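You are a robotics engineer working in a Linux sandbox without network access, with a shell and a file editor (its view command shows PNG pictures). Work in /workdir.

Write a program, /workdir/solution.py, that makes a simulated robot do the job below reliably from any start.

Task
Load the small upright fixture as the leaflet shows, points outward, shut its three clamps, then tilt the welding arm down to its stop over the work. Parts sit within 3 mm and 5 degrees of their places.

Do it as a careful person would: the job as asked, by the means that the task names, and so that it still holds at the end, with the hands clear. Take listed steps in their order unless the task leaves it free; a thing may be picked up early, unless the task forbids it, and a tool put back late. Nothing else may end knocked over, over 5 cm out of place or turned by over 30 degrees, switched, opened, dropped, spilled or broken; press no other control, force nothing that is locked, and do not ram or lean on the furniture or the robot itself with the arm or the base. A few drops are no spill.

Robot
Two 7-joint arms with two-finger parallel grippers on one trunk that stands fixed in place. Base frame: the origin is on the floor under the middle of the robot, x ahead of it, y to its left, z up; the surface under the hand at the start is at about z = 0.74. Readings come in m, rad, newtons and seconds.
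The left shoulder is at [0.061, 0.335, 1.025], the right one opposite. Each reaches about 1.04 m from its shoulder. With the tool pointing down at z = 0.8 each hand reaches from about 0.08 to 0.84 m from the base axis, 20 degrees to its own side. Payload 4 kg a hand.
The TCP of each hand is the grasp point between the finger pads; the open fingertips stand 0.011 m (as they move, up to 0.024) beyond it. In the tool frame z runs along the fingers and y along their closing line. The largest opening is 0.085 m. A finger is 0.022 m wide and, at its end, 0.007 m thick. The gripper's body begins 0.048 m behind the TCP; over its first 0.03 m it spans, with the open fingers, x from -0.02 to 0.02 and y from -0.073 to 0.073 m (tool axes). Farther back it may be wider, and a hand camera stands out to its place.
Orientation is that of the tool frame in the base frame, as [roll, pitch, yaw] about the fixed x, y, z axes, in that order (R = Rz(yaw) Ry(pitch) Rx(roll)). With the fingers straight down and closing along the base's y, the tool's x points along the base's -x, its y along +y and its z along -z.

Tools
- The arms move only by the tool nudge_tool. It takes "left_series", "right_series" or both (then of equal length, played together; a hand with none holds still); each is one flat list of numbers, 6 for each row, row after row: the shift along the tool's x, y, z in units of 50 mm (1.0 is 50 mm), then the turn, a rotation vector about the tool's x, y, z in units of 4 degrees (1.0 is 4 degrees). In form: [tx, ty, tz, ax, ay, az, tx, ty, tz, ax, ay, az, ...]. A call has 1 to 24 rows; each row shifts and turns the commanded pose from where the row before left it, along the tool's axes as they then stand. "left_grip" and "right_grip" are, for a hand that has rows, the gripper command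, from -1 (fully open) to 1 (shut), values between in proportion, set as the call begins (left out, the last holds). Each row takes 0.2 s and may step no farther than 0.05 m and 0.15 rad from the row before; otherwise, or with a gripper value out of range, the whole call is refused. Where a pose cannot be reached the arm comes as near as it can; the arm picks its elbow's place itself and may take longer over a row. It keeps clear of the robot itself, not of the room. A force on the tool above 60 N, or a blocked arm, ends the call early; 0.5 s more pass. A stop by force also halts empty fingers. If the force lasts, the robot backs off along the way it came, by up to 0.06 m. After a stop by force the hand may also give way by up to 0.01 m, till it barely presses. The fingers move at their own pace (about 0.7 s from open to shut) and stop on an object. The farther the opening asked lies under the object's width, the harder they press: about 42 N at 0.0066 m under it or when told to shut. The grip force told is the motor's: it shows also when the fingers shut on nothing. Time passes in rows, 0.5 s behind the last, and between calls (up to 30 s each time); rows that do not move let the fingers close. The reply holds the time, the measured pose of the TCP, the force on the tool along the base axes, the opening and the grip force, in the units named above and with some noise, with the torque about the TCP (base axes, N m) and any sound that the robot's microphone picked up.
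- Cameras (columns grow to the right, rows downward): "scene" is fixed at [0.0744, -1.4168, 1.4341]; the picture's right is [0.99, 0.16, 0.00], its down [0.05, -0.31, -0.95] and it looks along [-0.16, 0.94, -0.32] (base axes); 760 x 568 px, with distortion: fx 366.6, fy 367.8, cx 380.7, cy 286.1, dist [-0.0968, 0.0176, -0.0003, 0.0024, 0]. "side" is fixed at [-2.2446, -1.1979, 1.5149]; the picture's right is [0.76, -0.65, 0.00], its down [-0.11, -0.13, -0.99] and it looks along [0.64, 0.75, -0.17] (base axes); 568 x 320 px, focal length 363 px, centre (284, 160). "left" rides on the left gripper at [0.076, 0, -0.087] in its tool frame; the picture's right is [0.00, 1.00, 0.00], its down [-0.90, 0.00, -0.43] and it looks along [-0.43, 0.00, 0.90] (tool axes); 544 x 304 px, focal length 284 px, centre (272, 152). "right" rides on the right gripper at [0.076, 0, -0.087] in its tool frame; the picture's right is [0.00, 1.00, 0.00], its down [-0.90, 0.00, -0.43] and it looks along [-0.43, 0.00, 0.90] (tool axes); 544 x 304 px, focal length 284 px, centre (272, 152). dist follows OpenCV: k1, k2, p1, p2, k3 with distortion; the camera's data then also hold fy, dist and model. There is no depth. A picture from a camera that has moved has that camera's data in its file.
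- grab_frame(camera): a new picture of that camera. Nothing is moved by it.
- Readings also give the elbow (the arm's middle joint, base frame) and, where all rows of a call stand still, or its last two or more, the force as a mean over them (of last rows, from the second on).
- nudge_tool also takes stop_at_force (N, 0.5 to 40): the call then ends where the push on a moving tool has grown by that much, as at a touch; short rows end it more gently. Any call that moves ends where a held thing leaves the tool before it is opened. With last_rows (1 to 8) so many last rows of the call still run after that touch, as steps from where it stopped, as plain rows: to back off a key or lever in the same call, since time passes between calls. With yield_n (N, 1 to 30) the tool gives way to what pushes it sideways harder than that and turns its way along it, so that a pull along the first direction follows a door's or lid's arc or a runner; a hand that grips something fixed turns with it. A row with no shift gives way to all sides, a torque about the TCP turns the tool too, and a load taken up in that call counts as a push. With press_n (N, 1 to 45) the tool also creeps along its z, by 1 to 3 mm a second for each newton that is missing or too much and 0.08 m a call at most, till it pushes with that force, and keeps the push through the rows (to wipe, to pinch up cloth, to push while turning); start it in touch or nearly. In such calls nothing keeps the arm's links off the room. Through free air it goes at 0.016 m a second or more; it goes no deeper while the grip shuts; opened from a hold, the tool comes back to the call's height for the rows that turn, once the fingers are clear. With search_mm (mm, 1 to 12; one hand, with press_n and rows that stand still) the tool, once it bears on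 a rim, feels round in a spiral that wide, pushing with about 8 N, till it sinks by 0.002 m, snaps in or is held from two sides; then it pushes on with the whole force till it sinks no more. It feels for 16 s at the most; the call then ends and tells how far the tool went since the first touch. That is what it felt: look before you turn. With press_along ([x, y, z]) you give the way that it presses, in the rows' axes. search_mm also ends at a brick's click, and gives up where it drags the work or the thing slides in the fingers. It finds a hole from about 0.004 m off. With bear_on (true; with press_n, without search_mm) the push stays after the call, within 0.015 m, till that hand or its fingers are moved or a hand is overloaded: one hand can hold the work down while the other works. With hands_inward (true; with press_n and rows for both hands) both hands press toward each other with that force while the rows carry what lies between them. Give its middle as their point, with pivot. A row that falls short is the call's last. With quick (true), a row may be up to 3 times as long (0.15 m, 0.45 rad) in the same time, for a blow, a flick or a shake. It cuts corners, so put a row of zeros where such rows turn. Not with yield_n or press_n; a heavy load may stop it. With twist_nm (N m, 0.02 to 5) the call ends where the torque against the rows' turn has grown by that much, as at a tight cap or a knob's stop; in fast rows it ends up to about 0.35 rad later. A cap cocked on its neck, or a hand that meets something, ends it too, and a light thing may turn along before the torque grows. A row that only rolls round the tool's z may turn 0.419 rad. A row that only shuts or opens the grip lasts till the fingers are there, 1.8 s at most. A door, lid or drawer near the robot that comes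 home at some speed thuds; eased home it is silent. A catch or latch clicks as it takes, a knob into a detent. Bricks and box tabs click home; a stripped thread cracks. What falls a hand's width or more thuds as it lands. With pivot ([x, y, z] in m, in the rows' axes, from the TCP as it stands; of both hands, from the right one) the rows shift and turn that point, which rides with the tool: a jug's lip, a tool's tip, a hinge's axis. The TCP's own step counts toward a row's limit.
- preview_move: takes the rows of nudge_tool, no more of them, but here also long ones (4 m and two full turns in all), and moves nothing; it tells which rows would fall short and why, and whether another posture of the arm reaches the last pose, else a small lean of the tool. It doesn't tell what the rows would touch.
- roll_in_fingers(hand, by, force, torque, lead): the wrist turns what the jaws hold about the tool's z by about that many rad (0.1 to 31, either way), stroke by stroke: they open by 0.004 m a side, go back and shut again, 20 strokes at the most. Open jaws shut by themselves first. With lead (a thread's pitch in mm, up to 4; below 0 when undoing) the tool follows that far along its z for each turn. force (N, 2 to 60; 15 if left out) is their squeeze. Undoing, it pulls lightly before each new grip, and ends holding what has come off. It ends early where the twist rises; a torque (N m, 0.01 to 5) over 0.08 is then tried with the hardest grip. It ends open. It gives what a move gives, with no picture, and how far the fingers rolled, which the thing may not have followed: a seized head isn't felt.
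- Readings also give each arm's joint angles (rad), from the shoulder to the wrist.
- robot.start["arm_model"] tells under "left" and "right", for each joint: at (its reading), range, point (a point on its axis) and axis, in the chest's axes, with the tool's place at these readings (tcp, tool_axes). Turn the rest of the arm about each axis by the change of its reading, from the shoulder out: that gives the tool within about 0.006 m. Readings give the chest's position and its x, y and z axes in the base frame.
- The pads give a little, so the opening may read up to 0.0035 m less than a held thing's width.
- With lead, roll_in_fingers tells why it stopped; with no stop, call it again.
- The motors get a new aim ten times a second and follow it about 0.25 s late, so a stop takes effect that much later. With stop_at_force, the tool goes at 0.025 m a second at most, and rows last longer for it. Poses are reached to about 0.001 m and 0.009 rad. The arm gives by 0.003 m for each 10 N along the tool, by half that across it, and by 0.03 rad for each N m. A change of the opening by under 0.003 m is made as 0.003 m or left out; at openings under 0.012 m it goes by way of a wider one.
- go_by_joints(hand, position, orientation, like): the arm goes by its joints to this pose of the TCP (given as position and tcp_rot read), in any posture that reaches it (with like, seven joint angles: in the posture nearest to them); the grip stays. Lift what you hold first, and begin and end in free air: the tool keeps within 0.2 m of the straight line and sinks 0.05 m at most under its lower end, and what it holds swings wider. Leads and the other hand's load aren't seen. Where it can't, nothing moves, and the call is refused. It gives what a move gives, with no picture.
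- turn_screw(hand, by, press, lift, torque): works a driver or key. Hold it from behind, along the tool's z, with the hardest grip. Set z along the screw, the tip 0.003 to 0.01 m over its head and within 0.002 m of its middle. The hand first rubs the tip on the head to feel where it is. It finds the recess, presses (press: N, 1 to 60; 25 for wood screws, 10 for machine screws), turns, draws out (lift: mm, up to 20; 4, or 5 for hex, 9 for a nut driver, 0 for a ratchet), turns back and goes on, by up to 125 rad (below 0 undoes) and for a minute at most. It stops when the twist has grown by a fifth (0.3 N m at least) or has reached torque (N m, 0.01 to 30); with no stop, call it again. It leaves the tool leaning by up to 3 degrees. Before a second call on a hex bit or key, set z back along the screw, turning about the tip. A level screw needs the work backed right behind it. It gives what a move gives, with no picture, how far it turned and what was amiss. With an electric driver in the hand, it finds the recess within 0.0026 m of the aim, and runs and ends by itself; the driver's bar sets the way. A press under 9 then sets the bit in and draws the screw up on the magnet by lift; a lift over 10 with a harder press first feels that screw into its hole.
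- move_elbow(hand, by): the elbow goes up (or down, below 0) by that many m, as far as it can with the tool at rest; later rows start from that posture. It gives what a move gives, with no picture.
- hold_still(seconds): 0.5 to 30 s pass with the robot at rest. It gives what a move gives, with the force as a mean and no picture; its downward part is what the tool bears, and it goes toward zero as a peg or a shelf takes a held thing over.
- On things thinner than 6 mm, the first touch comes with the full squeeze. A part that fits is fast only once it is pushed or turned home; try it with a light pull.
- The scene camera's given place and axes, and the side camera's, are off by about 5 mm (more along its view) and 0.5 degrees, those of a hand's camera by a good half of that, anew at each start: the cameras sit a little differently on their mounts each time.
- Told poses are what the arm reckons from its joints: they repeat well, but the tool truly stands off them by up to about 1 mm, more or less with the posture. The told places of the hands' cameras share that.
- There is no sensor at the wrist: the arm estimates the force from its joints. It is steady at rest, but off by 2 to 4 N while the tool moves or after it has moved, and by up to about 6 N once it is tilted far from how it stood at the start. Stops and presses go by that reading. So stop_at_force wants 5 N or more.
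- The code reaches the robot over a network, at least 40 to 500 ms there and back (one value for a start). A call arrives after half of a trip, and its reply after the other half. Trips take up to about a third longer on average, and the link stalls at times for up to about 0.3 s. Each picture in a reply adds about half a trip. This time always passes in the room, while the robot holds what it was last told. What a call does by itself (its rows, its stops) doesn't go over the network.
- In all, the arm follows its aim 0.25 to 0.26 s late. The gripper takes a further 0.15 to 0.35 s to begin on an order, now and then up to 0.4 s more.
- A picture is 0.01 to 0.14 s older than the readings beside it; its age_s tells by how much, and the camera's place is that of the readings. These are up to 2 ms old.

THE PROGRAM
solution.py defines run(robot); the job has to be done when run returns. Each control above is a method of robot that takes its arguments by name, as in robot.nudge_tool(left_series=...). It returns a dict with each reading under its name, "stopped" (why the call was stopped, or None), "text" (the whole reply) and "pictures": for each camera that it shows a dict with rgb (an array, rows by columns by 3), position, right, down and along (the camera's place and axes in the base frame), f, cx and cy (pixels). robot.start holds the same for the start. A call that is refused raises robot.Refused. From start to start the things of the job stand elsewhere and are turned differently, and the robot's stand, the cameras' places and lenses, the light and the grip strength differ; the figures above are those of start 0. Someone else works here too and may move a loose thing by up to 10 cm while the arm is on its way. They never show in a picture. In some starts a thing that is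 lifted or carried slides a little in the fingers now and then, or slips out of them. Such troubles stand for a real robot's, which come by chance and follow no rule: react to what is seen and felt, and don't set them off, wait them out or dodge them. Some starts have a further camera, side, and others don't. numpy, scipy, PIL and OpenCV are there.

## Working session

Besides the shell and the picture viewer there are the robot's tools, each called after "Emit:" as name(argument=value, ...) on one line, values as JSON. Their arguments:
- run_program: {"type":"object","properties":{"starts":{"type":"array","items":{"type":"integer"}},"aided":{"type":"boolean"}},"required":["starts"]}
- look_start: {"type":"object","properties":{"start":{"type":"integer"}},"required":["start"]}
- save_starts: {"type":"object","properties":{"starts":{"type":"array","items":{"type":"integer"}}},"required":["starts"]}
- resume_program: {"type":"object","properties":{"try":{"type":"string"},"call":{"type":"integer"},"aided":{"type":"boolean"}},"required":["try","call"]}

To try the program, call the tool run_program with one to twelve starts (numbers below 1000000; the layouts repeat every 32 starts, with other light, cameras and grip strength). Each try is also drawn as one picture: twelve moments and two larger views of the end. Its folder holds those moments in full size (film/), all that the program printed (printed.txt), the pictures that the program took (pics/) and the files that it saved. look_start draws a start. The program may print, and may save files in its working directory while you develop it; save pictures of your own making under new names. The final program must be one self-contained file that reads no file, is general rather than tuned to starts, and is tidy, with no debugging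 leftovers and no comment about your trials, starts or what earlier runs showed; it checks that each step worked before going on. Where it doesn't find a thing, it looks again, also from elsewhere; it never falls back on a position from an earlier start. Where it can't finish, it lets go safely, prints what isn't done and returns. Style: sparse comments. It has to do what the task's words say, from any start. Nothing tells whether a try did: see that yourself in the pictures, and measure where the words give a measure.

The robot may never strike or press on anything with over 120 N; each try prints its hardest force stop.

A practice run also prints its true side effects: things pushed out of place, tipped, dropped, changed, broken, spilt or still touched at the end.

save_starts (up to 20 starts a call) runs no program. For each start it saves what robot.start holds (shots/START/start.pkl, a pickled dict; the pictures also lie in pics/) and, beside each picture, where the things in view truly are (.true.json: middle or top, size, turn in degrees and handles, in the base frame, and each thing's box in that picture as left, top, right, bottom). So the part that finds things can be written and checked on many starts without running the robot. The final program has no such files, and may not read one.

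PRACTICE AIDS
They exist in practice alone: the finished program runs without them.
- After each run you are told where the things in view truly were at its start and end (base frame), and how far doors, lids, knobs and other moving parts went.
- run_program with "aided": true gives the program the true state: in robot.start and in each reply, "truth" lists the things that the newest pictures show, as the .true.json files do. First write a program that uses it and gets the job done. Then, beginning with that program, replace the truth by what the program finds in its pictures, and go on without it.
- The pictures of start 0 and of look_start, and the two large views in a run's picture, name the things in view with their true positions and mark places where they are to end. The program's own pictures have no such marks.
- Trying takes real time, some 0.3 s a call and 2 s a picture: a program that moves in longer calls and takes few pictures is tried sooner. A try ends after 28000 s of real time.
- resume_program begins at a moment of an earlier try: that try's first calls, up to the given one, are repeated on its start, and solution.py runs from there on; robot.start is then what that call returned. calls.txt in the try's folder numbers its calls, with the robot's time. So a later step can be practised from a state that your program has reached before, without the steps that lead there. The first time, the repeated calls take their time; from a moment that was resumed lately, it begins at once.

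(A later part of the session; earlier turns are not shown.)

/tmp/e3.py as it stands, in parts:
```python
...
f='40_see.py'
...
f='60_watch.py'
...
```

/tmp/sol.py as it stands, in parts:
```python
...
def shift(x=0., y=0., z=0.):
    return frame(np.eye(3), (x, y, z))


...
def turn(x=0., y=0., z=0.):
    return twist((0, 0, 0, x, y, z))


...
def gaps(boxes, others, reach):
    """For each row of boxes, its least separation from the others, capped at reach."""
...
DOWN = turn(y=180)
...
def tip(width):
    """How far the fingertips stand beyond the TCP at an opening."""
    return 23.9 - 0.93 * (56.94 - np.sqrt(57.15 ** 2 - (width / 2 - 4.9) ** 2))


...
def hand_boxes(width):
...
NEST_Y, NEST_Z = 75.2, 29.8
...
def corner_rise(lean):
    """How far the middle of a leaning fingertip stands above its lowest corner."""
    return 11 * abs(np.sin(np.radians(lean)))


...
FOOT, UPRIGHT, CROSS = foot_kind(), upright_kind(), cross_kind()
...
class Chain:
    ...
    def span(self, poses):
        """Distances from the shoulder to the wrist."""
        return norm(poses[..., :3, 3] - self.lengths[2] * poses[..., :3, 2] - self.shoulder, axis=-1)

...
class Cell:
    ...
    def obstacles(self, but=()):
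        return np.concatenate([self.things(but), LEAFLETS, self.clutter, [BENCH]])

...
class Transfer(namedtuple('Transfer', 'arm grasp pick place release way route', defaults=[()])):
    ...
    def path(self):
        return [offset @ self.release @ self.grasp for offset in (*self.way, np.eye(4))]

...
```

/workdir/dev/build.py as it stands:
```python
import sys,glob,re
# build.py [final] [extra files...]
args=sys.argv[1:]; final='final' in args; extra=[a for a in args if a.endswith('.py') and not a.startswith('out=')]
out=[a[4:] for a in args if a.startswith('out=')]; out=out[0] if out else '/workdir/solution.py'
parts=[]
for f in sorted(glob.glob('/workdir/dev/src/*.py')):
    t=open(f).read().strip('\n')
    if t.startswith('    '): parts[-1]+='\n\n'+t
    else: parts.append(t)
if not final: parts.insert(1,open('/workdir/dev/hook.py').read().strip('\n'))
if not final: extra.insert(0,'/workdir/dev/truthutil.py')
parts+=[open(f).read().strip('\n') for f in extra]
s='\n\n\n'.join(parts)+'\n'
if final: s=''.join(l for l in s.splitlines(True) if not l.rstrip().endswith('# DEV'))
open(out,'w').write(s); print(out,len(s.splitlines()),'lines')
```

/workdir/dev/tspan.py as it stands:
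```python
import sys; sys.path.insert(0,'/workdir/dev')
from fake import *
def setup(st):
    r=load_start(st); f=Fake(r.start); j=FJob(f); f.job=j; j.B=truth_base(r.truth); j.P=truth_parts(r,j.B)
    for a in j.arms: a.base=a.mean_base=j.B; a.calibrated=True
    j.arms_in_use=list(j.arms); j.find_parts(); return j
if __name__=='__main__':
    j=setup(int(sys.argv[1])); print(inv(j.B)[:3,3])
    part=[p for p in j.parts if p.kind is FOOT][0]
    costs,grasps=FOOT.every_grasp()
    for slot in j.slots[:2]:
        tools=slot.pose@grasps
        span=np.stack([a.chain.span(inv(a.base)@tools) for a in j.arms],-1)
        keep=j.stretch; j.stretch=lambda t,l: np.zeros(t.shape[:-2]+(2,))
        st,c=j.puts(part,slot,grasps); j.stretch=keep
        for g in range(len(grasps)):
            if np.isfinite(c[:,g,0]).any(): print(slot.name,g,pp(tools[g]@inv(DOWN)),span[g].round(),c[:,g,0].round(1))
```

```bash
cd /workdir; python dev/build.py; python dev/lint.py solution.py | tail -3; cat dev/lg.sh; cat dev/puts.py | head -30
```

```text
/workdir/solution.py 2449 lines
undefined: set()
attrs never read: {'tag'}
long: 22
#!/bin/bash
# lg.sh folder : condensed log
grep -vE "hold_ |^   shot|^register|   cand|grab |go_by|^   #.*nudge|   trial|   route|   swung|   fits|   hemmed|^clutter|^calibrate|^part " $1/log.txt | sed -E 's/ +/ /g; s/\[ /[/g; s/ \]/]/g' | cut -c1-${2:-170}
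import sys,re,glob
import numpy as np
rows=[]
for run in sys.argv[1:]:
  for f in sorted(glob.glob(f'/workdir/runs/{run}_*/log.txt')):
    L=open(f).read().split('\n'); cur=None
    for l in L:
        if l.startswith(('PUT','PICK','SETBACK')):
            if cur and cur['low']: rows.append(cur)
            cur=None
            m=re.match(r'PUT (\w+) upright (\w+) (\w+) upright',l)
            if m: cur=dict(f=f.split('/')[3],side=m[1],err=None,low=[],piv=[],errs=[])
        elif cur is not None:
            if l.startswith('hold '):
                v=[np.array(x.split(),float) for x in re.findall(r'\[([^\]]*)\]',l)]
                if len(v)>2:
                    if not cur['low']: cur['err']=v[2]
                    else: cur['piv'].append(v[1][1]); cur['errs'].append(v[2])
            elif l.startswith('lowered'): cur['low'].append(float(l.split()[-1]))
    if cur and cur['low']: rows.append(cur)
rows=[r for r in rows if r['err'] is not None]
print(len(rows),'puts; first-try fails',sum(len(r['low'])>1 for r in rows))
E=np.array([r['err'][:2]*(1,1 if r['side']=='left' else -1) for r in rows]); ok=np.array([len(r['low'])==1 for r in rows])
print('mean',E.mean(0).round(2),'sd',E.std(0).round(2))
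for a in np.arange(-4,3,.5):
    m=(E[:,0]>=a)&(E[:,0]<a+.5); my=(E[:,1]>=a)&(E[:,1]<a+.5); print(a,'x:',m.sum(),(m&~ok).sum(),' y:',my.sum(),(my&~ok).sum())
for r in rows:
    if len(r['low'])>1: print(r['f'],r['side'],r['err'],np.round(r['low']),np.round(r['piv']))
```

Emit:
run_program(starts=[55,87,119,151], aided=true)

```text
start 55: the program ran to its end; ended at 945 s after 434 calls; force stops 0; side effects: none; picture: runs/032_start55/film.png
truly, at the start (base frame, m): spigot foot middle [0.574, -0.472, 0.751], turned 24.0 degrees; pointed upright middle [0.51, -0.141, 0.752], turned -94.0 degrees; spigot foot middle [0.662, -0.485, 0.751], turned 3.0 degrees; pointed upright middle [0.456, -0.03, 0.752], turned -90.0 degrees; short cross tube middle [0.374, -0.311, 0.75], turned 105.0 degrees; right fixture clamp lever middle [0.445, -0.479, 0.892], turned to 98.0 degrees (shut 0.0, open 98.0); right fixture clamp plunger middle [0.486, -0.463, 0.892], slid to 0.0121 (shut -0.001, open 0.014); left fixture clamp lever middle [0.445, -0.211, 0.892], turned to 98.0 degrees (shut 0.0, open 98.0); left fixture clamp plunger middle [0.486, -0.227, 0.892], slid to 0.0121 (shut -0.001, open 0.014); middle fixture clamp lever middle [0.426, -0.345, 0.862], turned to 98.0 degrees (shut 0.0, open 98.0); welding arm middle [0.609, -0.337, 0.932], turned to 0.0 degrees (shut 0.0, open 50.0); middle fixture clamp plunger middle [0.442, -0.345, 0.822], slid to 0.0121 (shut -0.001, open 0.014); clamp bridge middle [0.465, 0.038, 0.748], turned -90.0 degrees; clamp bridge middle [0.465, 0.095, 0.748], turned -90.0 degrees
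truly, at the end (base frame, m): spigot foot middle [0.485, -0.27, 0.781], turned 0.0 degrees; pointed upright middle [0.484, -0.42, 0.869], turned 90.0 degrees; spigot foot middle [0.485, -0.42, 0.781], turned -90.0 degrees; pointed upright middle [0.485, -0.27, 0.869], turned -90.0 degrees; short cross tube middle [0.482, -0.344, 0.82], turned 90.0 degrees; right fixture clamp lever middle [0.471, -0.531, 0.892], turned to -0.0 degrees (shut 0.0, open 98.0)
truly, parts that move: right fixture clamp lever turns from 0 (shut) to 98 (open) degrees: 98 at the start, -0 to 98 on the way, -0 at the end; right fixture clamp plunger slides from -1 (shut) to 14 (open) mm: 12.1 at the start, 0 to 12.1 on the way, 0 at the end; left fixture clamp lever turns from 0 (shut) to 98 (open) degrees: 98 at the start, -0 to 98 on the way, -0 at the end; left fixture clamp plunger slides from -1 (shut) to 14 (open) mm: 12.1 at the start, 0 to 12.1 on the way, 0 at the end; middle fixture clamp lever turns from 0 (shut) to 98 (open) degrees: 98 at the start, -0 to 98 on the way, -0 at the end; welding arm turns from 0 (shut) to 50 (open) degrees: 0 at the start, 0 to 50 on the way, 50 at the end; middle fixture clamp plunger slides from -1 (shut) to 14 (open) mm: 12.1 at the start, 0 to 12.1 on the way, 0 at the end
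load the right foot: the foot slipped out
load the right foot: the foot slipped out
The fixture is loaded and clamped, the welding arm is down.

start 87: the program ran to its end; ended at 893 s after 399 calls; force stops 0; side effects: none; picture: runs/032_start87/film.png
truly, at the start (base frame, m): spigot foot middle [0.574, -0.472, 0.751], turned 24.0 degrees; pointed upright middle [0.51, -0.141, 0.752], turned -93.0 degrees; spigot foot middle [0.662, -0.485, 0.751], turned 3.0 degrees; pointed upright middle [0.456, -0.03, 0.752], turned -90.0 degrees; short cross tube middle [0.374, -0.31, 0.75], turned 105.0 degrees; right fixture clamp lever middle [0.446, -0.479, 0.892], turned to 98.0 degrees (shut 0.0, open 98.0); left fixture clamp plunger middle [0.486, -0.227, 0.892], slid to 0.0121 (shut -0.001, open 0.014); left fixture clamp lever middle [0.445, -0.211, 0.892], turned to 98.0 degrees (shut 0.0, open 98.0); right fixture clamp plunger middle [0.486, -0.462, 0.892], slid to 0.0121 (shut -0.001, open 0.014); middle fixture clamp lever middle [0.426, -0.345, 0.862], turned to 98.0 degrees (shut 0.0, open 98.0); star nut middle [0.585, 0.03, 0.751], turned -90.0 degrees; middle fixture clamp plunger middle [0.443, -0.345, 0.822], slid to 0.0121 (shut -0.001, open 0.014); welding arm middle [0.609, -0.337, 0.932], turned to 0.0 degrees (shut 0.0, open 50.0); clamp bridge middle [0.465, 0.038, 0.748], turned -90.0 degrees; star nut middle [0.585, 0.095, 0.751], turned -90.0 degrees; clamp bridge middle [0.465, 0.095, 0.748], turned -90.0 degrees
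truly, at the end (base frame, m): spigot foot middle [0.486, -0.42, 0.781], turned -90.0 degrees; pointed upright middle [0.485, -0.42, 0.869], turned 90.0 degrees; spigot foot middle [0.485, -0.269, 0.781], turned 0.0 degrees; pointed upright middle [0.484, -0.269, 0.869], turned -90.0 degrees; short cross tube middle [0.482, -0.344, 0.82], turned 90.0 degrees; right fixture clamp lever middle [0.471, -0.531, 0.892], turned to -0.0 degrees (shut 0.0, open 98.0)
truly, parts that move: right fixture clamp lever turns from 0 (shut) to 98 (open) degrees: 98 at the start, -0 to 98 on the way, -0 at the end; left fixture clamp plunger slides from -1 (shut) to 14 (open) mm: 12.1 at the start, 0 to 12.1 on the way, 0 at the end; left fixture clamp lever turns from 0 (shut) to 98 (open) degrees: 98 at the start, -0 to 98 on the way, -0 at the end; right fixture clamp plunger slides from -1 (shut) to 14 (open) mm: 12.1 at the start, 0 to 12.1 on the way, 0 at the end; middle fixture clamp lever turns from 0 (shut) to 98 (open) degrees: 98 at the start, -0 to 98 on the way, -0 at the end; middle fixture clamp plunger slides from -1 (shut) to 14 (open) mm: 12.1 at the start, 0 to 12.1 on the way, 0 at the end; welding arm turns from 0 (shut) to 50 (open) degrees: 0 at the start, 0 to 50 on the way, 50 at the end
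load the left upright: the upright is not where it was
The fixture is loaded and clamped, the welding arm is down.

start 119: the program ran to its end; ended at 869 s after 393 calls; force stops 0; side effects: none; picture: runs/032_start119/film.png
truly, at the start (base frame, m): spigot foot middle [0.574, -0.472, 0.751], turned 24.0 degrees; pointed upright middle [0.51, -0.141, 0.752], turned -94.0 degrees; spigot foot middle [0.662, -0.485, 0.751], turned 3.0 degrees; pointed upright middle [0.456, -0.03, 0.752], turned -90.0 degrees; short cross tube middle [0.374, -0.311, 0.75], turned 105.0 degrees; right fixture clamp lever middle [0.445, -0.479, 0.892], turned to 98.0 degrees (shut 0.0, open 98.0); right fixture clamp plunger middle [0.486, -0.463, 0.892], slid to 0.0121 (shut -0.001, open 0.014); left fixture clamp lever middle [0.445, -0.211, 0.892], turned to 98.0 degrees (shut 0.0, open 98.0); left fixture clamp plunger middle [0.486, -0.227, 0.892], slid to 0.0121 (shut -0.001, open 0.014); middle fixture clamp lever middle [0.426, -0.345, 0.862], turned to 98.0 degrees (shut 0.0, open 98.0); welding arm middle [0.609, -0.337, 0.932], turned to 0.0 degrees (shut 0.0, open 50.0); middle fixture clamp plunger middle [0.442, -0.345, 0.822], slid to 0.0121 (shut -0.001, open 0.014); clamp bridge middle [0.465, 0.038, 0.748], turned -90.0 degrees; star nut middle [0.585, 0.03, 0.751], turned -90.0 degrees; clamp bridge middle [0.465, 0.095, 0.748], turned -90.0 degrees; star nut middle [0.585, 0.095, 0.751], turned -90.0 degrees
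truly, at the end (base frame, m): spigot foot middle [0.485, -0.42, 0.781], turned -90.0 degrees; pointed upright middle [0.484, -0.42, 0.869], turned 90.0 degrees; spigot foot middle [0.485, -0.27, 0.781], turned 0.0 degrees; pointed upright middle [0.485, -0.27, 0.869], turned -90.0 degrees; short cross tube middle [0.482, -0.345, 0.82], turned 90.0 degrees; right fixture clamp lever middle [0.471, -0.531, 0.892], turned to -0.0 degrees (shut 0.0, open 98.0)
truly, parts that move: right fixture clamp lever turns from 0 (shut) to 98 (open) degrees: 98 at the start, -0 to 98 on the way, -0 at the end; right fixture clamp plunger slides from -1 (shut) to 14 (open) mm: 12.1 at the start, 0 to 12.1 on the way, 0 at the end; left fixture clamp lever turns from 0 (shut) to 98 (open) degrees: 98 at the start, -0 to 98 on the way, -0 at the end; left fixture clamp plunger slides from -1 (shut) to 14 (open) mm: 12.1 at the start, 0 to 12.1 on the way, 0 at the end; middle fixture clamp lever turns from 0 (shut) to 98 (open) degrees: 98 at the start, -0 to 98 on the way, -0 at the end; welding arm turns from 0 (shut) to 50 (open) degrees: 0 at the start, 0 to 50 on the way, 50 at the end; middle fixture clamp plunger slides from -1 (shut) to 14 (open) mm: 12.1 at the start, 0 to 12.1 on the way, 0 at the end
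The fixture is loaded and clamped, the welding arm is down.

start 151: the program ran to its end; ended at 1399 s after 571 calls; force stops 0; side effects: none; picture: runs/032_start151/film.png
truly, at the start (base frame, m): spigot foot middle [0.574, -0.472, 0.751], turned 24.0 degrees; pointed upright middle [0.51, -0.141, 0.752], turned -94.0 degrees; spigot foot middle [0.662, -0.485, 0.751], turned 3.0 degrees; pointed upright middle [0.456, -0.03, 0.752], turned -90.0 degrees; short cross tube middle [0.374, -0.311, 0.75], turned 105.0 degrees; right fixture clamp lever middle [0.445, -0.479, 0.892], turned to 98.0 degrees (shut 0.0, open 98.0); right fixture clamp plunger middle [0.486, -0.463, 0.892], slid to 0.0121 (shut -0.001, open 0.014); left fixture clamp lever middle [0.445, -0.211, 0.892], turned to 98.0 degrees (shut 0.0, open 98.0); left fixture clamp plunger middle [0.486, -0.227, 0.892], slid to 0.0121 (shut -0.001, open 0.014); middle fixture clamp lever middle [0.426, -0.345, 0.862], turned to 98.0 degrees (shut 0.0, open 98.0); welding arm middle [0.609, -0.337, 0.932], turned to 0.0 degrees (shut 0.0, open 50.0); middle fixture clamp plunger middle [0.442, -0.345, 0.822], slid to 0.0121 (shut -0.001, open 0.014); clamp bridge middle [0.465, 0.038, 0.748], turned -90.0 degrees; clamp bridge middle [0.465, 0.095, 0.748], turned -90.0 degrees
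truly, at the end (base frame, m): spigot foot middle [0.485, -0.27, 0.781], turned -90.0 degrees; pointed upright middle [0.484, -0.42, 0.869], turned 90.0 degrees; spigot foot middle [0.485, -0.42, 0.781], turned -90.0 degrees; pointed upright middle [0.484, -0.27, 0.869], turned -90.0 degrees; short cross tube middle [0.482, -0.344, 0.82], turned 90.0 degrees; right fixture clamp lever middle [0.471, -0.531, 0.892], turned to -0.0 degrees (shut 0.0, open 98.0)
truly, parts that move: right fixture clamp lever turns from 0 (shut) to 98 (open) degrees: 98 at the start, -0 to 98 on the way, -0 at the end; right fixture clamp plunger slides from -1 (shut) to 14 (open) mm: 12.1 at the start, 0 to 12.1 on the way, 0 at the end; left fixture clamp lever turns from 0 (shut) to 98 (open) degrees: 98 at the start, -0 to 98 on the way, -0 at the end; left fixture clamp plunger slides from -1 (shut) to 14 (open) mm: 12.1 at the start, 0 to 12.1 on the way, 0 at the end; middle fixture clamp lever turns from 0 (shut) to 98 (open) degrees: 98 at the start, -0 to 98 on the way, -0 at the end; welding arm turns from 0 (shut) to 50 (open) degrees: 0 at the start, 0 to 50 on the way, 50 at the end; middle fixture clamp plunger slides from -1 (shut) to 14 (open) mm: 12.1 at the start, 0 to 12.1 on the way, 0 at the end
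load the right foot: the foot slipped out
load the right foot: the foot slipped out
load the right upright: the upright slipped out
load the left upright: the upright slipped out
The fixture is loaded and clamped, the welding arm is down.
```

```bash
cd /workdir; for s in 55 151; do echo == $s; dev/lg.sh runs/032_start$s 190 | awk '/left foot/{exit} {print}' | grep -v "searched\|chain" | head -70; done
```

```text
== 55
PICK right foot right right foot 0 [92.5 -134.2 33.1] [-0. -27. 113.9] [0. -75.2 29.8] [-0. -0. -90.]
locate foot [0.18 -0.76 -0. 0.1 -0.03 -0.27] 0.87 64 [23, 23, 22, 24, 23, 22, 23, 23, 22, 23, -5] 0.03 [89.9 -128. -0.] [0.1 -0. 23.6] ERR [0.9 -1. -0. -0.4 0.]
locate foot [-0.32 -0.11 0.01 0.05 -0.12 -0.04] 0.8 67 [20, 18, 7, 10, 20, -14, -18, -11, 20, -2, -8] 0 [89.7 -128.2 -0.] [0.1 -0.2 23.5] ERR [0.7 -1.2 -0. -0.5 0.]
hold [-0.28 0.15 -0.11] [-0.65 0.08 -0.05] ERR [-0.4 -0.7 -0. -0.5 0.]
PUT right foot right right foot 0 [92.5 -134.2 33.1] [-0. -27. 113.9] [0. -75.2 29.8] [-0. -0. -90.]
SETBACK the foot slipped out
PICK right foot right right foot 0 [177.8 -147.7 33.1] [-0. -27. 92.9] [0. -75.2 29.8] [-0. -0. -90.]
locate foot [-0.02 -0.97 0.01 0.06 0.03 0.89] 0.78 76 [19, 19, 19, 19, 21, 17, 21, 18, 18, 19, 19] 0.14 [177.5 -141.1 -0.] [0.1 0. 3.8] ERR [0.5 -1.2 -0. 0.8 0.]
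locate foot [0.27 0.88 -0.14 0.06 0.12 0.67] 0.84 70 [24, 24, 21, 13, 24, 21, -10, -24, 1, -1, -2] 0 [177.7 -140.2 -0.2] [0.1 0.1 4.5] ERR [0.7 -0.3 -0.2 1.5 0.]
hold [-0.36 -0.01 0.06] [-0.1 -0.04 0.03] ERR [-0.5 0.5 -0.5 -0.4 0.]
PUT right foot right right foot 0 [177.8 -147.7 33.1] [-0. -27. 92.9] [0. -75.2 29.8] [-0. -0. -90.]
SETBACK the foot slipped out
PICK right foot right right foot 0 [66.2 -209. 33.1] [-0. -27. 93.1] [0. -75.2 29.8] [-0. -0. -90.]
locate foot [0.07 0.1 -0.05 0.1 -0.02 -0.33] 0.87 63 [23, 23, 23, 22, 23, 22, 22, 22, -7, 23, 23] 0.12 [65.9 -201.4 -0.] [0.1 -0. 2.8] ERR [-0.1 -0.4 -0. -0.2 0.]
locate foot [0.41 -0.04 -0.04 0.07 -0.09 -0.09] 0.77 69 [17, 16, 19, 14, 2, 0, -16, 9, -18, -3, -2] 0 [66.3 -201.4 -0.1] [0.2 -0.1 2.7] ERR [0.3 -0.5 -0.1 -0.3 0.]
hold [-0.03 -0.03 0.21] [-0.41 -0.03 0.02] ERR [-0.7 0.3 -0.2 0.4 0.]
PUT right foot right right foot 0 [66.2 -209. 33.1] [-0. -27. 93.1] [0. -75.2 29.8] [-0. -0. -90.]
hold [0.36 -0. -0.43] [-0.64 -0.01 0.01] ERR [0.2 -0. 0.3 -0.1 10.]
hold [0.31 0.03 -0.38] [-0.39 -0.03 0.02] ERR [-0.5 -0.1 0.5 -0.2 4.]
hold [0.05 0.02 -0.02] [-0.39 -0.01 0.] ERR [-0.5 -0.2 -0.4 -0. 1.]
hold [0.11 0. -0.11] [-0.31 0.01 -0.] ERR [-0.8 0.3 -0.5 0. 2.]
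lowered to 1.19
locate foot [0.16 -0.08 0.03 -0.18 -0.04 -1.58] 0.81 26 [8, 7, 6, -4, 4, -3, 8, 8, 0, -2, 8] 0 [-0.2 -75.5 29.8] [-0.2 -0. -1.6] ERR [-0.2 -0.5 -0.2 -1.6 0.]
slot right foot [-0.18 -0.26 0.03] 1.594898033170619
== 151
PICK right foot right right foot 0 [92.2 -134.3 33.1] [0. -27. 113.8] [0. -75.2 29.8] [-0. -0. -90.]
locate foot [0.27 -0.38 -0.08 0.09 -0.03 0.27] 1.0 63 [32, 32, 32, 32, 32, 32, 28, 32, 32, 26, 0] 0 [89.6 -127.7 -0.1] [0.1 -0. 24.] ERR [0.6 -0.7 -0.1 0. 0.]
locate foot [0.16 0.23 -0.1 0.04 0.02 -0.34] 0.96 73 [34, 34, 28, 28, 26, -2, 21, -2, 23, -2, -2] 0 [89.7 -127.4 -0.2] [0.1 -0. 23.7] ERR [0.7 -0.4 -0.2 -0.3 0.]
hold [0.76 -0.02 0.36] [-0.77 -0.09 0.08] ERR [1.2 -0.1 -1. -0.5 0.]
PUT right foot right right foot 0 [92.2 -134.3 33.1] [0. -27. 113.8] [0. -75.2 29.8] [-0. -0. -90.]
SETBACK the foot slipped out
PICK right foot right right foot 0 [177.5 -147.9 33.1] [0. -27. 93.] [0. -75.2 29.8] [-0. -0. -90.]
locate foot [0.81 -0.55 -0.05 -0.01 0.08 0.33] 0.98 79 [38, 38, 38, 37, 38, 36, 38, 36, 38, 35, 38] 0.13 [178. -140.9 -0.1] [-0. 0.1 3.3] ERR [1. -0.9 -0.1 0.3 0.]
locate foot [0.27 1.36 -0.15 0.02 -0.11 -0.81] 0.95 72 [32, 32, 32, 32, 22, 21, -6, -4, -1, -17, -15] 0 [178.1 -139.6 -0.2] [0. -0. 2.5] ERR [1.1 0.4 -0.2 -0.5 0.]
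hold [0.85 -0.09 0.77] [0.35 -0.05 0.04] ERR [1.3 -0.2 -1.1 -0.7 0.]
PUT right foot right None 0 [177.6 -147.2 48.9] [0.2 -27. 92.2] [156. -124. 0.] [-0. -0. -30.]
SETBACK the foot slipped out
PICK right foot right right foot 0 [175.4 -147.2 33.1] [0. -27. 87.6] [0. -75.2 29.8] [-0. -0. -90.]
locate foot [0.64 -0.63 -0.01 0.01 0.08 -0.36] 0.9 73 [29, 29, 29, 30, 28, 30, 29, 28, 29, 29, 29] 0.13 [176.3 -140.3 -0.] [0. 0.1 -2.7] ERR [0.3 -0.3 -0. 0.3 0.]
locate foot [0.29 0.4 -0.11 0.03 0.01 -0.12] 0.93 72 [31, 31, 30, 31, 1, 30, 0, 29, -1, 0, -8] 0 [176.6 -140. -0.1] [0. 0.1 -2.8] ERR [0.6 0. -0.1 0.2 0.]
hold [0.56 -0.13 0.13] [-0.41 -0.09 0.05] ERR [2.1 -1.4 -0.6 0.2 0.]
PUT right foot right right foot 0 [175.4 -147.2 33.1] [0. -27. 87.6] [0. -75.2 29.8] [-0. -0. -90.]
hold [0.13 0.13 -0.29] [-0.6 -0.03 0.03] ERR [0.4 -1.2 -1.3 0.3 10.]
hold [0.01 0.02 -0.02] [-0.25 -0.03 0.03] ERR [-0.3 -0.4 -0.6 0.2 4.]
hold [-0.21 -0.03 1.26] [-2.38 0.04 -0.03] ERR [-0.1 -0.3 -1.6 0. 1.]
hold [0.29 0.01 -0.74] [1.02 0.03 -0.02] ERR [0.4 -0.2 -2.1 0. 4.]
lowered to -0.16
locate foot [0.18 0.05 0.18 0.07 0.15 1.65] 0.88 25 [9, 10, 10, -1, 8, 10, 1, 6, 10, -2, 6] 0 [-0.4 -75.1 30.] [0.1 0.1 1.7] ERR [-0.4 -0.1 -0. 1.7 0.]
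slot right foot [-0.42 0.07 0.18] 1.658042767557203
```

```bash
cd /workdir; for s in 55 151; do echo == $s; grep -vE "^   shot|^register|   cand|   trial|   route|   fits|   hemmed|searched" runs/032_start$s/log.txt | grep -B7 "SETBACK the foot" | cut -c1-220; done; cat dev/slips.py | head -40
```

```text
== 55
   #30 t=75 cpu=17 nudge {'right_series': 4, 'stop_at_force': 20} -> [  91.3 -134.3   48.4] [ -0.3 -26.7 113.8] w=18.4 F=[-0.1  0.3 -0.9]  LOAD [-0.4 -0.8 -0.1 -0.4  0. ] 
   #31 t=76 cpu=17 hold_ {'seconds': 0.5} -> [  91.4 -134.3   48.2] [ -0.3 -26.7 113.8] w=18.4 F=[-0.   0.3 -1. ]  LOAD [-0.3 -0.8 -0.3 -0.4  0. ] 
   #32 grab right
hold [-0.28  0.15 -0.11] [-0.65  0.08 -0.05] ERR [-0.4 -0.7 -0.  -0.5  0. ]
PUT right foot right right foot 0 [  92.5 -134.2   33.1] [ -0.  -27.  113.9] [  0.  -75.2  29.8] [ -0.  -0. -90.]
   #33 t=79 cpu=17 nudge {'right_series': 4, 'stop_at_force': 16} -> [  92.5 -133.8   82.8] [ -0.1 -27.3 114. ] w=18.4 F=[-0.4  1.  -0.7]  LOAD [-0.6 -1.3 -0.4 -0.   1. ] 
   #34 t=84 cpu=17 nudge {'right_series': 24} -> [ 142.7 -234.9   84.4] [  1.  -18.2   6.5] w=0.0 F=[-1.   2.3  0.9] stopped in row 23 (right hand): the held thing left the tool; the commanded pose is now th LOAD [  7.2 
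SETBACK the foot slipped out
--
   #52 t=116 cpu=22 nudge {'right_series': 5, 'right_grip': 1.0} -> [ 178.2 -148.    33.7] [  0.3 -27.2  94.5] w=18.4 F=[-1.79  1.2   2.11]   
   #53 t=117 cpu=22 nudge {'right_series': 4, 'stop_at_force': 20} -> [ 178.2 -147.6   48.3] [  0.3 -27.2  94.5] w=18.4 F=[-0.6  0.8 -0.4]  LOAD [-0.5  0.1 -0.6 -0.4  0. ] 
   #54 t=118 cpu=22 hold_ {'seconds': 0.5} -> [ 178.2 -147.6   48.2] [  0.3 -27.2  94.5] w=18.4 F=[-0.6  0.8 -0.4]  LOAD [-0.5  0.1 -0.7 -0.4  0. ] 
   #55 grab right
hold [-0.36 -0.01  0.06] [-0.1  -0.04  0.03] ERR [-0.5  0.5 -0.5 -0.4  0. ]
PUT right foot right right foot 0 [ 177.8 -147.7   33.1] [ -0.  -27.   92.9] [  0.  -75.2  29.8] [ -0.  -0. -90.]
   #56 t=126 cpu=22 nudge {'right_series': 24, 'stop_at_force': 16} -> [  56.7 -213.9   68.8] [  0.  -27.1  92.8] w=0.0 F=[-0.49  0.2   2.1 ] stopped in row 18 (right hand): the held thing left the tool; the commanded po
SETBACK the foot slipped out
== 151
   #32 grab right
hold [ 0.76 -0.02  0.36] [-0.77 -0.09  0.08] ERR [ 1.2 -0.1 -1.  -0.5  0. ]
PUT right foot right right foot 0 [  92.2 -134.3   33.1] [  0.  -27.  113.8] [  0.  -75.2  29.8] [ -0.  -0. -90.]
   #33 t=88 cpu=17 nudge {'right_series': 4, 'stop_at_force': 16} -> [  91.8 -134.4   83.8] [  0.2 -27.9 113.9] w=18.3 F=[ 2.6  -1.41 -0.5 ]  LOAD [ 1.8 -0.8 -0.4  0.   1. ] 
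   #34 t=94 cpu=17 nudge {'right_series': 24} -> [ 146.5 -240.9   84.8] [  0.1 -17.6  -0.3] w=18.3 F=[2.1 1.1 0.7]  LOAD [ 1.5 -1.  -1.3 -0.2  9. ] 
   #35 t=95 cpu=17 nudge {'right_series': 1} -> [ 146.4 -241.    84.7] [  0.1 -17.6  -0.2] w=18.3 F=[2.3  0.99 0.3 ]  LOAD [ 1.4 -1.1 -1.4 -0.1  9. ] 
   #36 t=97 cpu=17 nudge {'right_series': 16, 'stop_at_force': 16} -> [ 119.6 -240.5   84.6] [  0.1 -17.6  -0.2] w=0.0 F=[ 1.2 -0.2  2.1] stopped in row 3 (right hand): the held thing left the tool; the commanded pose is
SETBACK the foot slipped out
--
   #56 t=142 cpu=23 nudge {'right_series': 4, 'stop_at_force': 20} -> [ 177.9 -147.1   49.2] [  0.2 -27.   92.1] w=18.3 F=[1.7 1.2 0.4]  LOAD [ 1.5  0.2  0.2 -0.8  0. ] 
   #57 t=144 cpu=23 hold_ {'seconds': 0.5} -> [ 177.7 -147.1   48.9] [  0.2 -27.   92.1] w=18.3 F=[1.6 1.1 0.4]  LOAD [ 1.3  0.2 -0.1 -0.8  0. ] 
   #58 grab right
hold [ 0.85 -0.09  0.77] [ 0.35 -0.05  0.04] ERR [ 1.3 -0.2 -1.1 -0.7  0. ]
   chain 36 [('right', array([ 156., -124.,    0.]), 2.6), ('right', array([  0., -75.,  30.]), 13.2)]
PUT right foot right None 0 [ 177.6 -147.2   48.9] [  0.2 -27.   92.2] [ 156. -124.    0.] [ -0.  -0. -30.]
   #59 t=149 cpu=27 nudge {'right_series': 5, 'stop_at_force': 16} -> [ 176.  -147.4   60.8] [  0.2 -26.9  76.7] w=0.0 F=[ 2.5  -0.21  0.5 ] stopped in row 5 (right hand): the held thing left the tool; the commanded pose
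SETBACK the foot slipped out
import sys,re
for d in sys.argv[1:]:
    L=[re.sub(r' +',' ',l).replace('[ ','[').replace(' ]',']') for l in open(d+'/log.txt')]
    for i,l in enumerate(L):
        if l.startswith('SETBACK') and 'slipped' in l:
            j=max(k for k in range(i) if "_grip': 1.0" in L[k])
            print('==',d[-11:],l.strip()[8:], [x for x in L[:i] if x.startswith('PICK')][-1].split(' 0 ')[0])
            for x in L[j:i]:
                m=re.match(r" #(\d+) t=(\d+) cpu=\d+ nudge \{'\w+': (\d+)(.*?)\} -> (\[.*?\]) (\[.*?\]) w=(\S+) F=\[.*?\] (stopped in row \d+)?.*?(LOAD \[.*?\])?( \[|$)",x)
                if m: print('   ',m[1],'t',m[2],'rows',m[3],m[5],m[6],'w',m[7],m[8] or '','thud' if 'thud' in x else '')
                if x.startswith('hold'): print('    ',x.strip()[:90])
            for x in L[i:i+400]:
                if x.startswith('part '): print('   ->',x.strip()[:100]); break
```

```bash
cd /workdir; export OMP_NUM_THREADS=1 OPENBLAS_NUM_THREADS=1; cat > /tmp/tg.py <<'E'
import sys; sys.path.insert(0,'/workdir/dev')
from tspan import *
j=setup(23); arm=j.arms[0]; print(arm.name)
part=[p for p in j.parts if p.kind is FOOT][0]
obst=j.obstacles([part])[:-1]
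hand=hand_boxes(26)
nest=shift(0,-NEST_Y,NEST_Z)
for lean in (26,27,28,29):
    g=shift(lean/8,0,6.8+corner_rise(lean))@turn(y=-lean)@DOWN@shift(z=-tip(18.4))
    for s in FOOT.symmetries:
        T=nest@s@g
        if T[0,2]>0.2: break
    g=s@g
    print('lean',lean)
    for z in (0,4,5.5,6.5,7.5,9,12):
        row=[]
        for x in (0,-10,-20,-30,-40,-50,-60):
            T=shift(x,0,z)@nest@g
            G=np.array([[gaps((T@h)[None,None],o[None],12)[0] for o in obst] for h in hand])
            h,o=np.unravel_index(G.argmin(),G.shape)
            row.append('%4.1f(%d,%d)'%(G.min(),h,o))
        print('  z',z,*row,'span',arm.chain.span(inv(arm.base)@shift(-25,0,z)@nest@g).round())
E
timeout 280 python -W ignore /tmp/tg.py; for s in 55 87 119 151; do grep -vE "^   shot|^register|   cand|   trial|   route|   fits|   hemmed|searched|grab|hold_" runs/032_start$s/log.txt | grep -B14 -m1 "^lowered" | cut -c1-200 | sed -E 's/ +/ /g'; echo; done
```

```text
right
lean 26
  z 0  2.1(10,37)  2.1(10,37)  2.1(10,37)  2.1(10,37)  3.1(4,41)  8.6(4,41) 10.8(4,18) span 277.0
  z 4  2.1(10,37)  2.1(10,37)  2.1(10,37)  2.1(10,37)  4.0(4,41)  9.5(4,41) 12.0(0,0) span 277.0
  z 5.5  2.1(10,37)  2.1(10,37)  2.1(10,37)  2.1(10,37)  4.3(4,41)  9.8(4,41) 12.0(0,0) span 278.0
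  z 6.5  2.1(10,37)  1.3(9,38)  1.1(9,38)  2.1(10,37)  4.5(10,37) 10.1(4,41) 12.0(0,0) span 278.0
  z 7.5  2.1(10,37)  0.4(9,38)  0.1(9,38)  2.1(10,37)  4.1(10,37) 10.3(4,41) 12.0(0,0) span 278.0
  z 9  2.1(10,37) -0.9(9,38) -1.4(9,38)  0.6(9,37)  3.5(10,37) 10.6(4,41) 12.0(0,0) span 279.0
  z 12 -0.2(9,38) -3.5(9,38) -4.4(9,38) -2.4(9,37)  2.2(10,37) 10.7(10,37) 12.0(0,0) span 279.0
lean 27
  z 0  2.1(10,37)  2.1(10,37)  2.1(10,37)  2.1(10,37)  3.8(4,41)  9.2(4,41) 10.6(4,18) span 271.0
  z 4  2.1(10,37)  2.1(10,37)  2.1(10,37)  2.1(10,37)  4.7(4,41) 10.1(4,41) 12.0(0,0) span 272.0
  z 5.5  2.1(10,37)  2.1(10,37)  2.1(10,37)  2.1(10,37)  5.0(4,41) 10.5(4,41) 12.0(0,0) span 273.0
  z 6.5  2.1(10,37)  1.5(9,38)  1.5(9,38)  2.1(10,37)  5.2(4,41) 10.7(4,41) 12.0(0,0) span 273.0
  z 7.5  2.1(10,37)  0.5(9,38)  0.5(9,38)  2.1(10,37)  5.5(4,41) 10.9(4,41) 12.0(0,0) span 273.0
  z 9  2.0(9,38) -0.8(9,38) -1.0(9,38)  1.0(9,37)  4.9(10,37) 11.3(4,41) 12.0(0,0) span 273.0
  z 12 -0.4(9,38) -3.4(9,38) -4.0(9,38) -2.0(9,37)  3.6(10,37) 11.9(4,41) 12.0(0,0) span 274.0
lean 28
  z 0  2.1(10,37)  2.1(10,37)  2.1(10,37)  2.1(10,37)  4.4(4,41)  9.9(4,41) 10.4(4,18) span 266.0
  z 4  2.1(10,37)  2.1(10,37)  2.1(10,37)  2.1(10,37)  5.3(4,41) 10.8(4,41) 12.0(0,0) span 267.0
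  z 5.5  2.1(10,37)  2.1(10,37)  2.1(10,37)  2.1(10,37)  5.7(4,41) 11.1(4,41) 12.0(0,0) span 267.0
  z 6.5  2.1(10,37)  1.9(9,38)  1.9(9,38)  2.1(10,37)  5.9(4,41) 11.3(4,41) 12.0(0,0) span 268.0
  z 7.5  2.1(10,37)  0.9(9,38)  0.9(9,38)  2.1(10,37)  6.1(4,41) 11.5(4,41) 12.0(0,0) span 268.0
  z 9  1.7(9,38) -0.6(9,38) -0.6(9,38)  1.5(9,37)  6.3(10,37) 11.9(4,41) 12.0(0,0) span 268.0
  z 12 -0.6(9,38) -3.4(9,38) -3.6(9,38) -0.9(9,37)  4.9(10,37) 12.0(0,0) 12.0(0,0) span 269.0
lean 29
  z 0  2.1(10,37)  2.1(10,37)  2.1(10,37)  2.8(4,41)  5.1(4,41) 10.2(4,18) 10.2(4,18) span 261.0
  z 4  2.1(10,37)  2.1(10,37)  2.1(10,37)  2.1(10,37)  6.0(4,41) 11.4(4,41) 12.0(0,0) span 262.0
  z 5.5  2.1(10,37)  2.1(10,37)  2.1(10,37)  2.1(10,37)  6.3(4,41) 11.7(4,41) 12.0(0,0) span 262.0
  z 6.5  2.1(10,37)  2.1(10,37)  2.1(10,37)  2.1(10,37)  6.5(4,41) 11.9(4,41) 12.0(0,0) span 262.0
  z 7.5  2.1(10,37)  1.4(9,38)  1.4(9,38)  2.1(10,37)  6.8(4,41) 12.0(0,0) 12.0(0,0) span 263.0
  z 9  1.5(9,38) -0.1(9,38) -0.1(9,38)  2.1(10,37)  7.1(4,41) 12.0(0,0) 12.0(0,0) span 263.0
  z 12 -0.8(9,38) -3.1(9,38) -3.1(9,38)  0.3(9,37)  6.3(10,37) 12.0(0,0) 12.0(0,0) span 264.0
PUT right foot right right foot 0 [ 66.2 -209. 33.1] [ -0. -27. 93.1] [ 0. -75.2 29.8] [ -0. -0. -90.]
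 #77 t=164 cpu=28 nudge {'right_series': 3, 'stop_at_force': 16} -> [ 66.4 -209.8 67.8] [ 0.4 -27.6 93.1] w=18.4 F=[ 0.19 1.8 -1.5 ] LOAD [-0.2 -0.3 -0.7 0.3 0. ] 
 #78 t=170 cpu=28 nudge {'right_series': 24} -> [ -81.1 -206.2 69.8] [ 1.6 -18.7 8.6] w=18.4 F=[-0.7 0.8 -0.8] LOAD [0.7 0.2 0.2 0.2 9. ] 
 #79 t=173 cpu=28 nudge {'right_series': 13} -> [-88.8 -75.1 84.5] [ 0.2 -17.4 -0.2] w=18.4 F=[ 0.19 0.8 -2.2 ] LOAD [ 0.6 -0.1 -0.2 -0.2 10. ] 
 #80 t=174 cpu=28 nudge {'right_series': 2, 'stop_at_force': 16} -> [-71.6 -75.3 85. ] [ 0.2 -17.4 -0.2] w=18.4 F=[-0.41 1.5 -1.8 ] LOAD [ 0.9 -0.3 0.4 -0.2 10. ] 
hold [ 0.36 -0. -0.43] [-0.64 -0.01 0.01] ERR [ 0.2 -0. 0.3 -0.1 10. ]
 #83 t=177 cpu=29 nudge {'right_series': 4, 'stop_at_force': 10} -> [-56. -75.4 71.9] [ 0.1 -22.9 -0.3] w=18.4 F=[-0.1 0.1 -0.6] LOAD [ 0.1 -0.4 0. -0.2 4. ] 
hold [ 0.31 0.03 -0.38] [-0.39 -0.03 0.02] ERR [-0.5 -0.1 0.5 -0.2 4. ]
 #86 t=181 cpu=29 nudge {'right_series': 5, 'stop_at_force': 10} -> [-32.2 -76.2 68.6] [ 0. -28.4 -0.1] w=18.4 F=[-1.2 0.8 -1. ] LOAD [-0.4 -0.2 0.5 -0. 1. ] 
hold [ 0.05 0.02 -0.02] [-0.39 -0.01 0. ] ERR [-0.5 -0.2 -0.4 -0. 1. ]
 #89 t=184 cpu=30 nudge {'right_series': 5, 'stop_at_force': 10} -> [ -6.2 -75.8 68.6] [ 0.2 -28.9 -0.1] w=18.4 F=[-1.7 0.5 -0.49] LOAD [-0.4 -0.7 -0.4 0. 2. ] 
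hold [ 0.11 0. -0.11] [-0.31 0.01 -0. ] ERR [-0.8 0.3 -0.5 0. 2. ]
 #92 t=187 cpu=30 nudge {'right_series': 1, 'stop_at_force': 10} -> [ -6.4 -75.8 68.6] [ 0.2 -28.9 -0.1] w=18.4 F=[-1.7 0.5 -0.49] LOAD [-0.8 -0.7 -0.4 0. 2. ] 
 #93 t=189 cpu=30 nudge {'right_series': 5, 'stop_at_force': 7} -> [ -8.2 -75.5 63.9] [ 0.2 -29.6 -0.1] w=18.4 F=[-2.1 1.7 1.01] stopped in row 5 (right hand): the force on the tool changed b
lowered to 1.19

 #35 t=90 cpu=16 nudge {'right_series': 24} -> [ 145.5 -239.4 84.7] [ -0.4 -18. -0. ] w=18.3 F=[ 2.5 -1.01 -2.5 ] LOAD [ 0.4 -0.5 -0.2 -0.2 10. ] 
 #36 t=91 cpu=16 nudge {'right_series': 1} -> [ 145.1 -239.6 84.6] [ -0.3 -18. 0.1] w=18.3 F=[ 2.4 -0.61 -2.3 ] LOAD [ 0. -0.6 -0.3 -0. 10. ] 
 #37 t=98 cpu=16 nudge {'right_series': 16, 'stop_at_force': 16} -> [ -14.4 -240.5 83.8] [ -0.3 -18. 0. ] w=18.3 F=[ 0.99 -1.91 -2.2 ] LOAD [-0.5 -0.5 -0.1 -0.1 10. ] 
 #38 t=100 cpu=16 nudge {'right_series': 6} -> [ -94.6 -189.2 83.8] [ -0.2 -17.8 0. ] w=18.3 F=[ 1.5 0.09 -2.7 ] LOAD [ 0.2 -1.2 -0.2 -0. 10. ] 
 #39 t=106 cpu=16 nudge {'right_series': 12, 'stop_at_force': 16} -> [-72.5 -74.6 83.2] [ -0.2 -17.8 0. ] w=18.3 F=[ 1.09 -1.81 -2.7 ] LOAD [ 0.3 -0.6 -0.8 -0.1 10. ] 
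hold [ 0.4 -0.09 -0.38] [-0.61 -0.04 0.02] ERR [ 0.2 -0.4 -0.7 -0. 10. ]
 #42 t=109 cpu=17 nudge {'right_series': 4, 'stop_at_force': 10} -> [-56.4 -74.3 71. ] [ 0.1 -23.5 -0. ] w=18.3 F=[ 1.1 -0.61 -2.6 ] LOAD [ 0.2 -0.2 -0.2 0.1 4. ] 
hold [ 0.2 -0. -0.18] [-0.43 -0.02 0.03] ERR [-0.1 -0.2 -0.9 -0. 4. ]
 #45 t=113 cpu=17 nudge {'right_series': 5, 'stop_at_force': 10} -> [-31.4 -74.7 67.7] [ -0.2 -28.9 0. ] w=18.3 F=[ 0.81 0.09 -3.2 ] LOAD [ 0. 0.2 -0.8 -0. 1. ] 
hold [0.06 0.01 0.05] [-0.63 -0.03 0.02] ERR [-0.6 0.3 -0.2 -0. 1. ]
 #48 t=116 cpu=17 nudge {'right_series': 5, 'stop_at_force': 10} -> [ -7.4 -74.5 67.2] [ 0. -29.3 -0.1] w=18.3 F=[-1.7 0.21 -1.7 ] LOAD [ 0. -0.5 -0.4 -0.1 1. ] 
hold [-0.16 0.06 0.28] [ 0.04 -0.01 0.03] ERR [ 0.3 0.5 -0.3 -0. 1. ]
 #51 t=119 cpu=18 nudge {'right_series': 1, 'stop_at_force': 10} -> [ -7.4 -74.6 65.9] [ -0. -29.3 -0.1] w=18.3 F=[-0.1 -0.4 -1.8] LOAD [ 0.3 0.4 -0.8 -0. 1. ] 
 #52 t=121 cpu=18 nudge {'right_series': 3, 'stop_at_force': 7} -> [ -8.2 -74.9 63.6] [ -0. -29.3 -0.2] w=18.3 F=[1.1 0.1 0.9] stopped in row 3 (right hand): the force on the tool changed by as m
lowered to 0.12

 #33 t=86 cpu=18 nudge {'right_series': 24} -> [ 146.3 -239.3 84.5] [ -0.3 -18.1 0.1] w=18.4 F=[-0.2 -0.4 -1.8] LOAD [ 1.1 -0.3 -0.5 -0. 9. ] 
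 #34 t=87 cpu=18 nudge {'right_series': 1} -> [ 146.3 -239.6 85. ] [ -0.3 -18. 0.2] w=18.4 F=[ 0.2 -0.5 -1.8] LOAD [ 1.1 0.4 -1. 0.1 9. ] 
 #35 t=95 cpu=18 nudge {'right_series': 17, 'stop_at_force': 16} -> [ -14.1 -239.6 84.7] [ -0.3 -18. 0.2] w=18.4 F=[0.3 0.6 0.1] LOAD [ 0.6 -0.5 -1.3 0.1 9. ] 
 #36 t=96 cpu=18 nudge {'right_series': 6} -> [ -94.8 -189.6 84.1] [ -0.3 -18. 0.2] w=18.4 F=[ 1.4 -1.3 0.9] LOAD [ 0.9 -0.5 -0.8 0. 9. ] 
 #37 t=102 cpu=18 nudge {'right_series': 12, 'stop_at_force': 16} -> [-72.7 -74. 83.3] [ -0.3 -18. 0.2] w=18.4 F=[ 1.3 -2. 0.6] LOAD [ 1. 0. -0.6 0. 9. ] 
hold [ 0.58 -0.05 -0.52] [-0.2 0.01 -0. ] ERR [ 0.2 -0.1 -0.3 0. 9. ]
 #40 t=106 cpu=18 nudge {'right_series': 5, 'stop_at_force': 10} -> [-56.9 -74.2 71.4] [ 0.1 -23.2 -0. ] w=18.4 F=[ 0.3 -1.2 0.1] LOAD [ 0.2 -0.1 0.2 -0. 4. ] 
hold [ 0.1 0.01 -0.1 ] [-0.17 0. -0. ] ERR [ 0.1 -0. -0.3 0.1 4. ]
 #43 t=109 cpu=19 nudge {'right_series': 5, 'stop_at_force': 10} -> [-33.3 -74.5 68.2] [ 0.1 -28.3 0.1] w=18.4 F=[-1. 0.5 0.1] LOAD [-0.3 -0.4 -0.3 0.1 1. ] 
hold [-0.06 0.01 0.09] [-0.13 -0. 0. ] ERR [-0.1 -0.4 -0.2 0.1 1. ]
 #46 t=113 cpu=19 nudge {'right_series': 5, 'stop_at_force': 10} -> [ -8.2 -74.2 67.3] [ 0.1 -28.3 0.2] w=18.4 F=[ 0.3 0. -0.5] LOAD [-0.1 -0. -0.2 0.2 1. ] 
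hold [ 0.07 -0.03 -0.2 ] [-0.24 -0.03 0.02] ERR [ 0. -0.4 -0.8 0.2 1. ]
 #49 t=116 cpu=20 nudge {'right_series': 1, 'stop_at_force': 10} -> [ -7.9 -74.9 66. ] [ 0.2 -28.8 0.1] w=18.4 F=[0.9 0.8 0.4] LOAD [ 0.1 -0.7 -0.3 0.2 2. ] 
 #50 t=117 cpu=20 nudge {'right_series': 3, 'stop_at_force': 7} -> [ -8. -74.7 64.4] [ -0.4 -28.9 -0.1] w=18.4 F=[ 0.9 -1. 1.6] stopped in row 3 (right hand): the force on the tool changed by a
lowered to 1.24

hold [ 0.56 -0.13 0.13] [-0.41 -0.09 0.05] ERR [ 2.1 -1.4 -0.6 0.2 0. ]
PUT right foot right right foot 0 [ 175.4 -147.2 33.1] [ 0. -27. 87.6] [ 0. -75.2 29.8] [ -0. -0. -90.]
 #81 t=199 cpu=32 nudge {'right_series': 24} -> [ -14.6 -245.2 78.3] [ 4. -22.5 33.5] w=18.3 F=[ 1.7 -0.6 1. ] LOAD [ 1.1 -0.9 -1. 0.1 6. ] 
 #82 t=202 cpu=32 nudge {'right_series': 13} -> [ -94.5 -190.5 84.2] [ -0.1 -17.6 0.2] w=18.3 F=[ 1.9 -0.51 -0.5 ] LOAD [ 0.8 -0.6 -1.5 0.2 10. ] 
 #83 t=208 cpu=32 nudge {'right_series': 12, 'stop_at_force': 16} -> [-72.5 -74.8 83.5] [ -0.1 -17.6 0.3] w=18.3 F=[ 1.39 -0.51 1.9 ] LOAD [ 0.9 -1. -1.2 0.3 10. ] 
hold [ 0.13 0.13 -0.29] [-0.6 -0.03 0.03] ERR [ 0.4 -1.2 -1.3 0.3 10. ]
 #86 t=212 cpu=32 nudge {'right_series': 5, 'stop_at_force': 10} -> [-57.1 -75.6 71.3] [ 0.1 -22.8 0. ] w=18.3 F=[ 1.4 -1.1 0.9] LOAD [ 0.1 -0.6 -0.8 0.2 4. ] 
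hold [ 0.01 0.02 -0.02] [-0.25 -0.03 0.03] ERR [-0.3 -0.4 -0.6 0.2 4. ]
 #89 t=217 cpu=33 nudge {'right_series': 5, 'stop_at_force': 10} -> [-32.7 -75.1 68.7] [ 0. -28.3 -0.1] w=18.3 F=[ 2.39 -2.21 1.2 ] LOAD [-0.4 -0.2 -0.8 0.1 1. ] 
hold [-0.21 -0.03 1.26] [-2.38 0.04 -0.03] ERR [-0.1 -0.3 -1.6 0. 1. ]
 #92 t=222 cpu=33 nudge {'right_series': 5, 'stop_at_force': 10} -> [ -8.9 -75.2 69.2] [ 0.1 -30.5 -0. ] w=18.3 F=[1.8 0.9 0.6] LOAD [ 0.6 -1.2 -2. 0.1 3. ] 
hold [ 0.29 0.01 -0.74] [ 1.02 0.03 -0.02] ERR [ 0.4 -0.2 -2.1 0. 4. ]
 #95 t=226 cpu=34 nudge {'right_series': 1, 'stop_at_force': 10} -> [ -7.6 -76.3 70.2] [ 0.2 -29.8 -0.1] w=18.3 F=[ 1.5 1.4 -0.8] LOAD [ 0.2 -0.3 -1.6 0.1 3. ] 
 #96 t=228 cpu=34 nudge {'right_series': 5, 'stop_at_force': 7} -> [ -8.4 -75.2 63.5] [ 0.2 -29.6 -0.1] w=18.3 F=[2.1 0.39 3.2 ] stopped in row 5 (right hand): the force on the tool changed by a
lowered to -0.16
```

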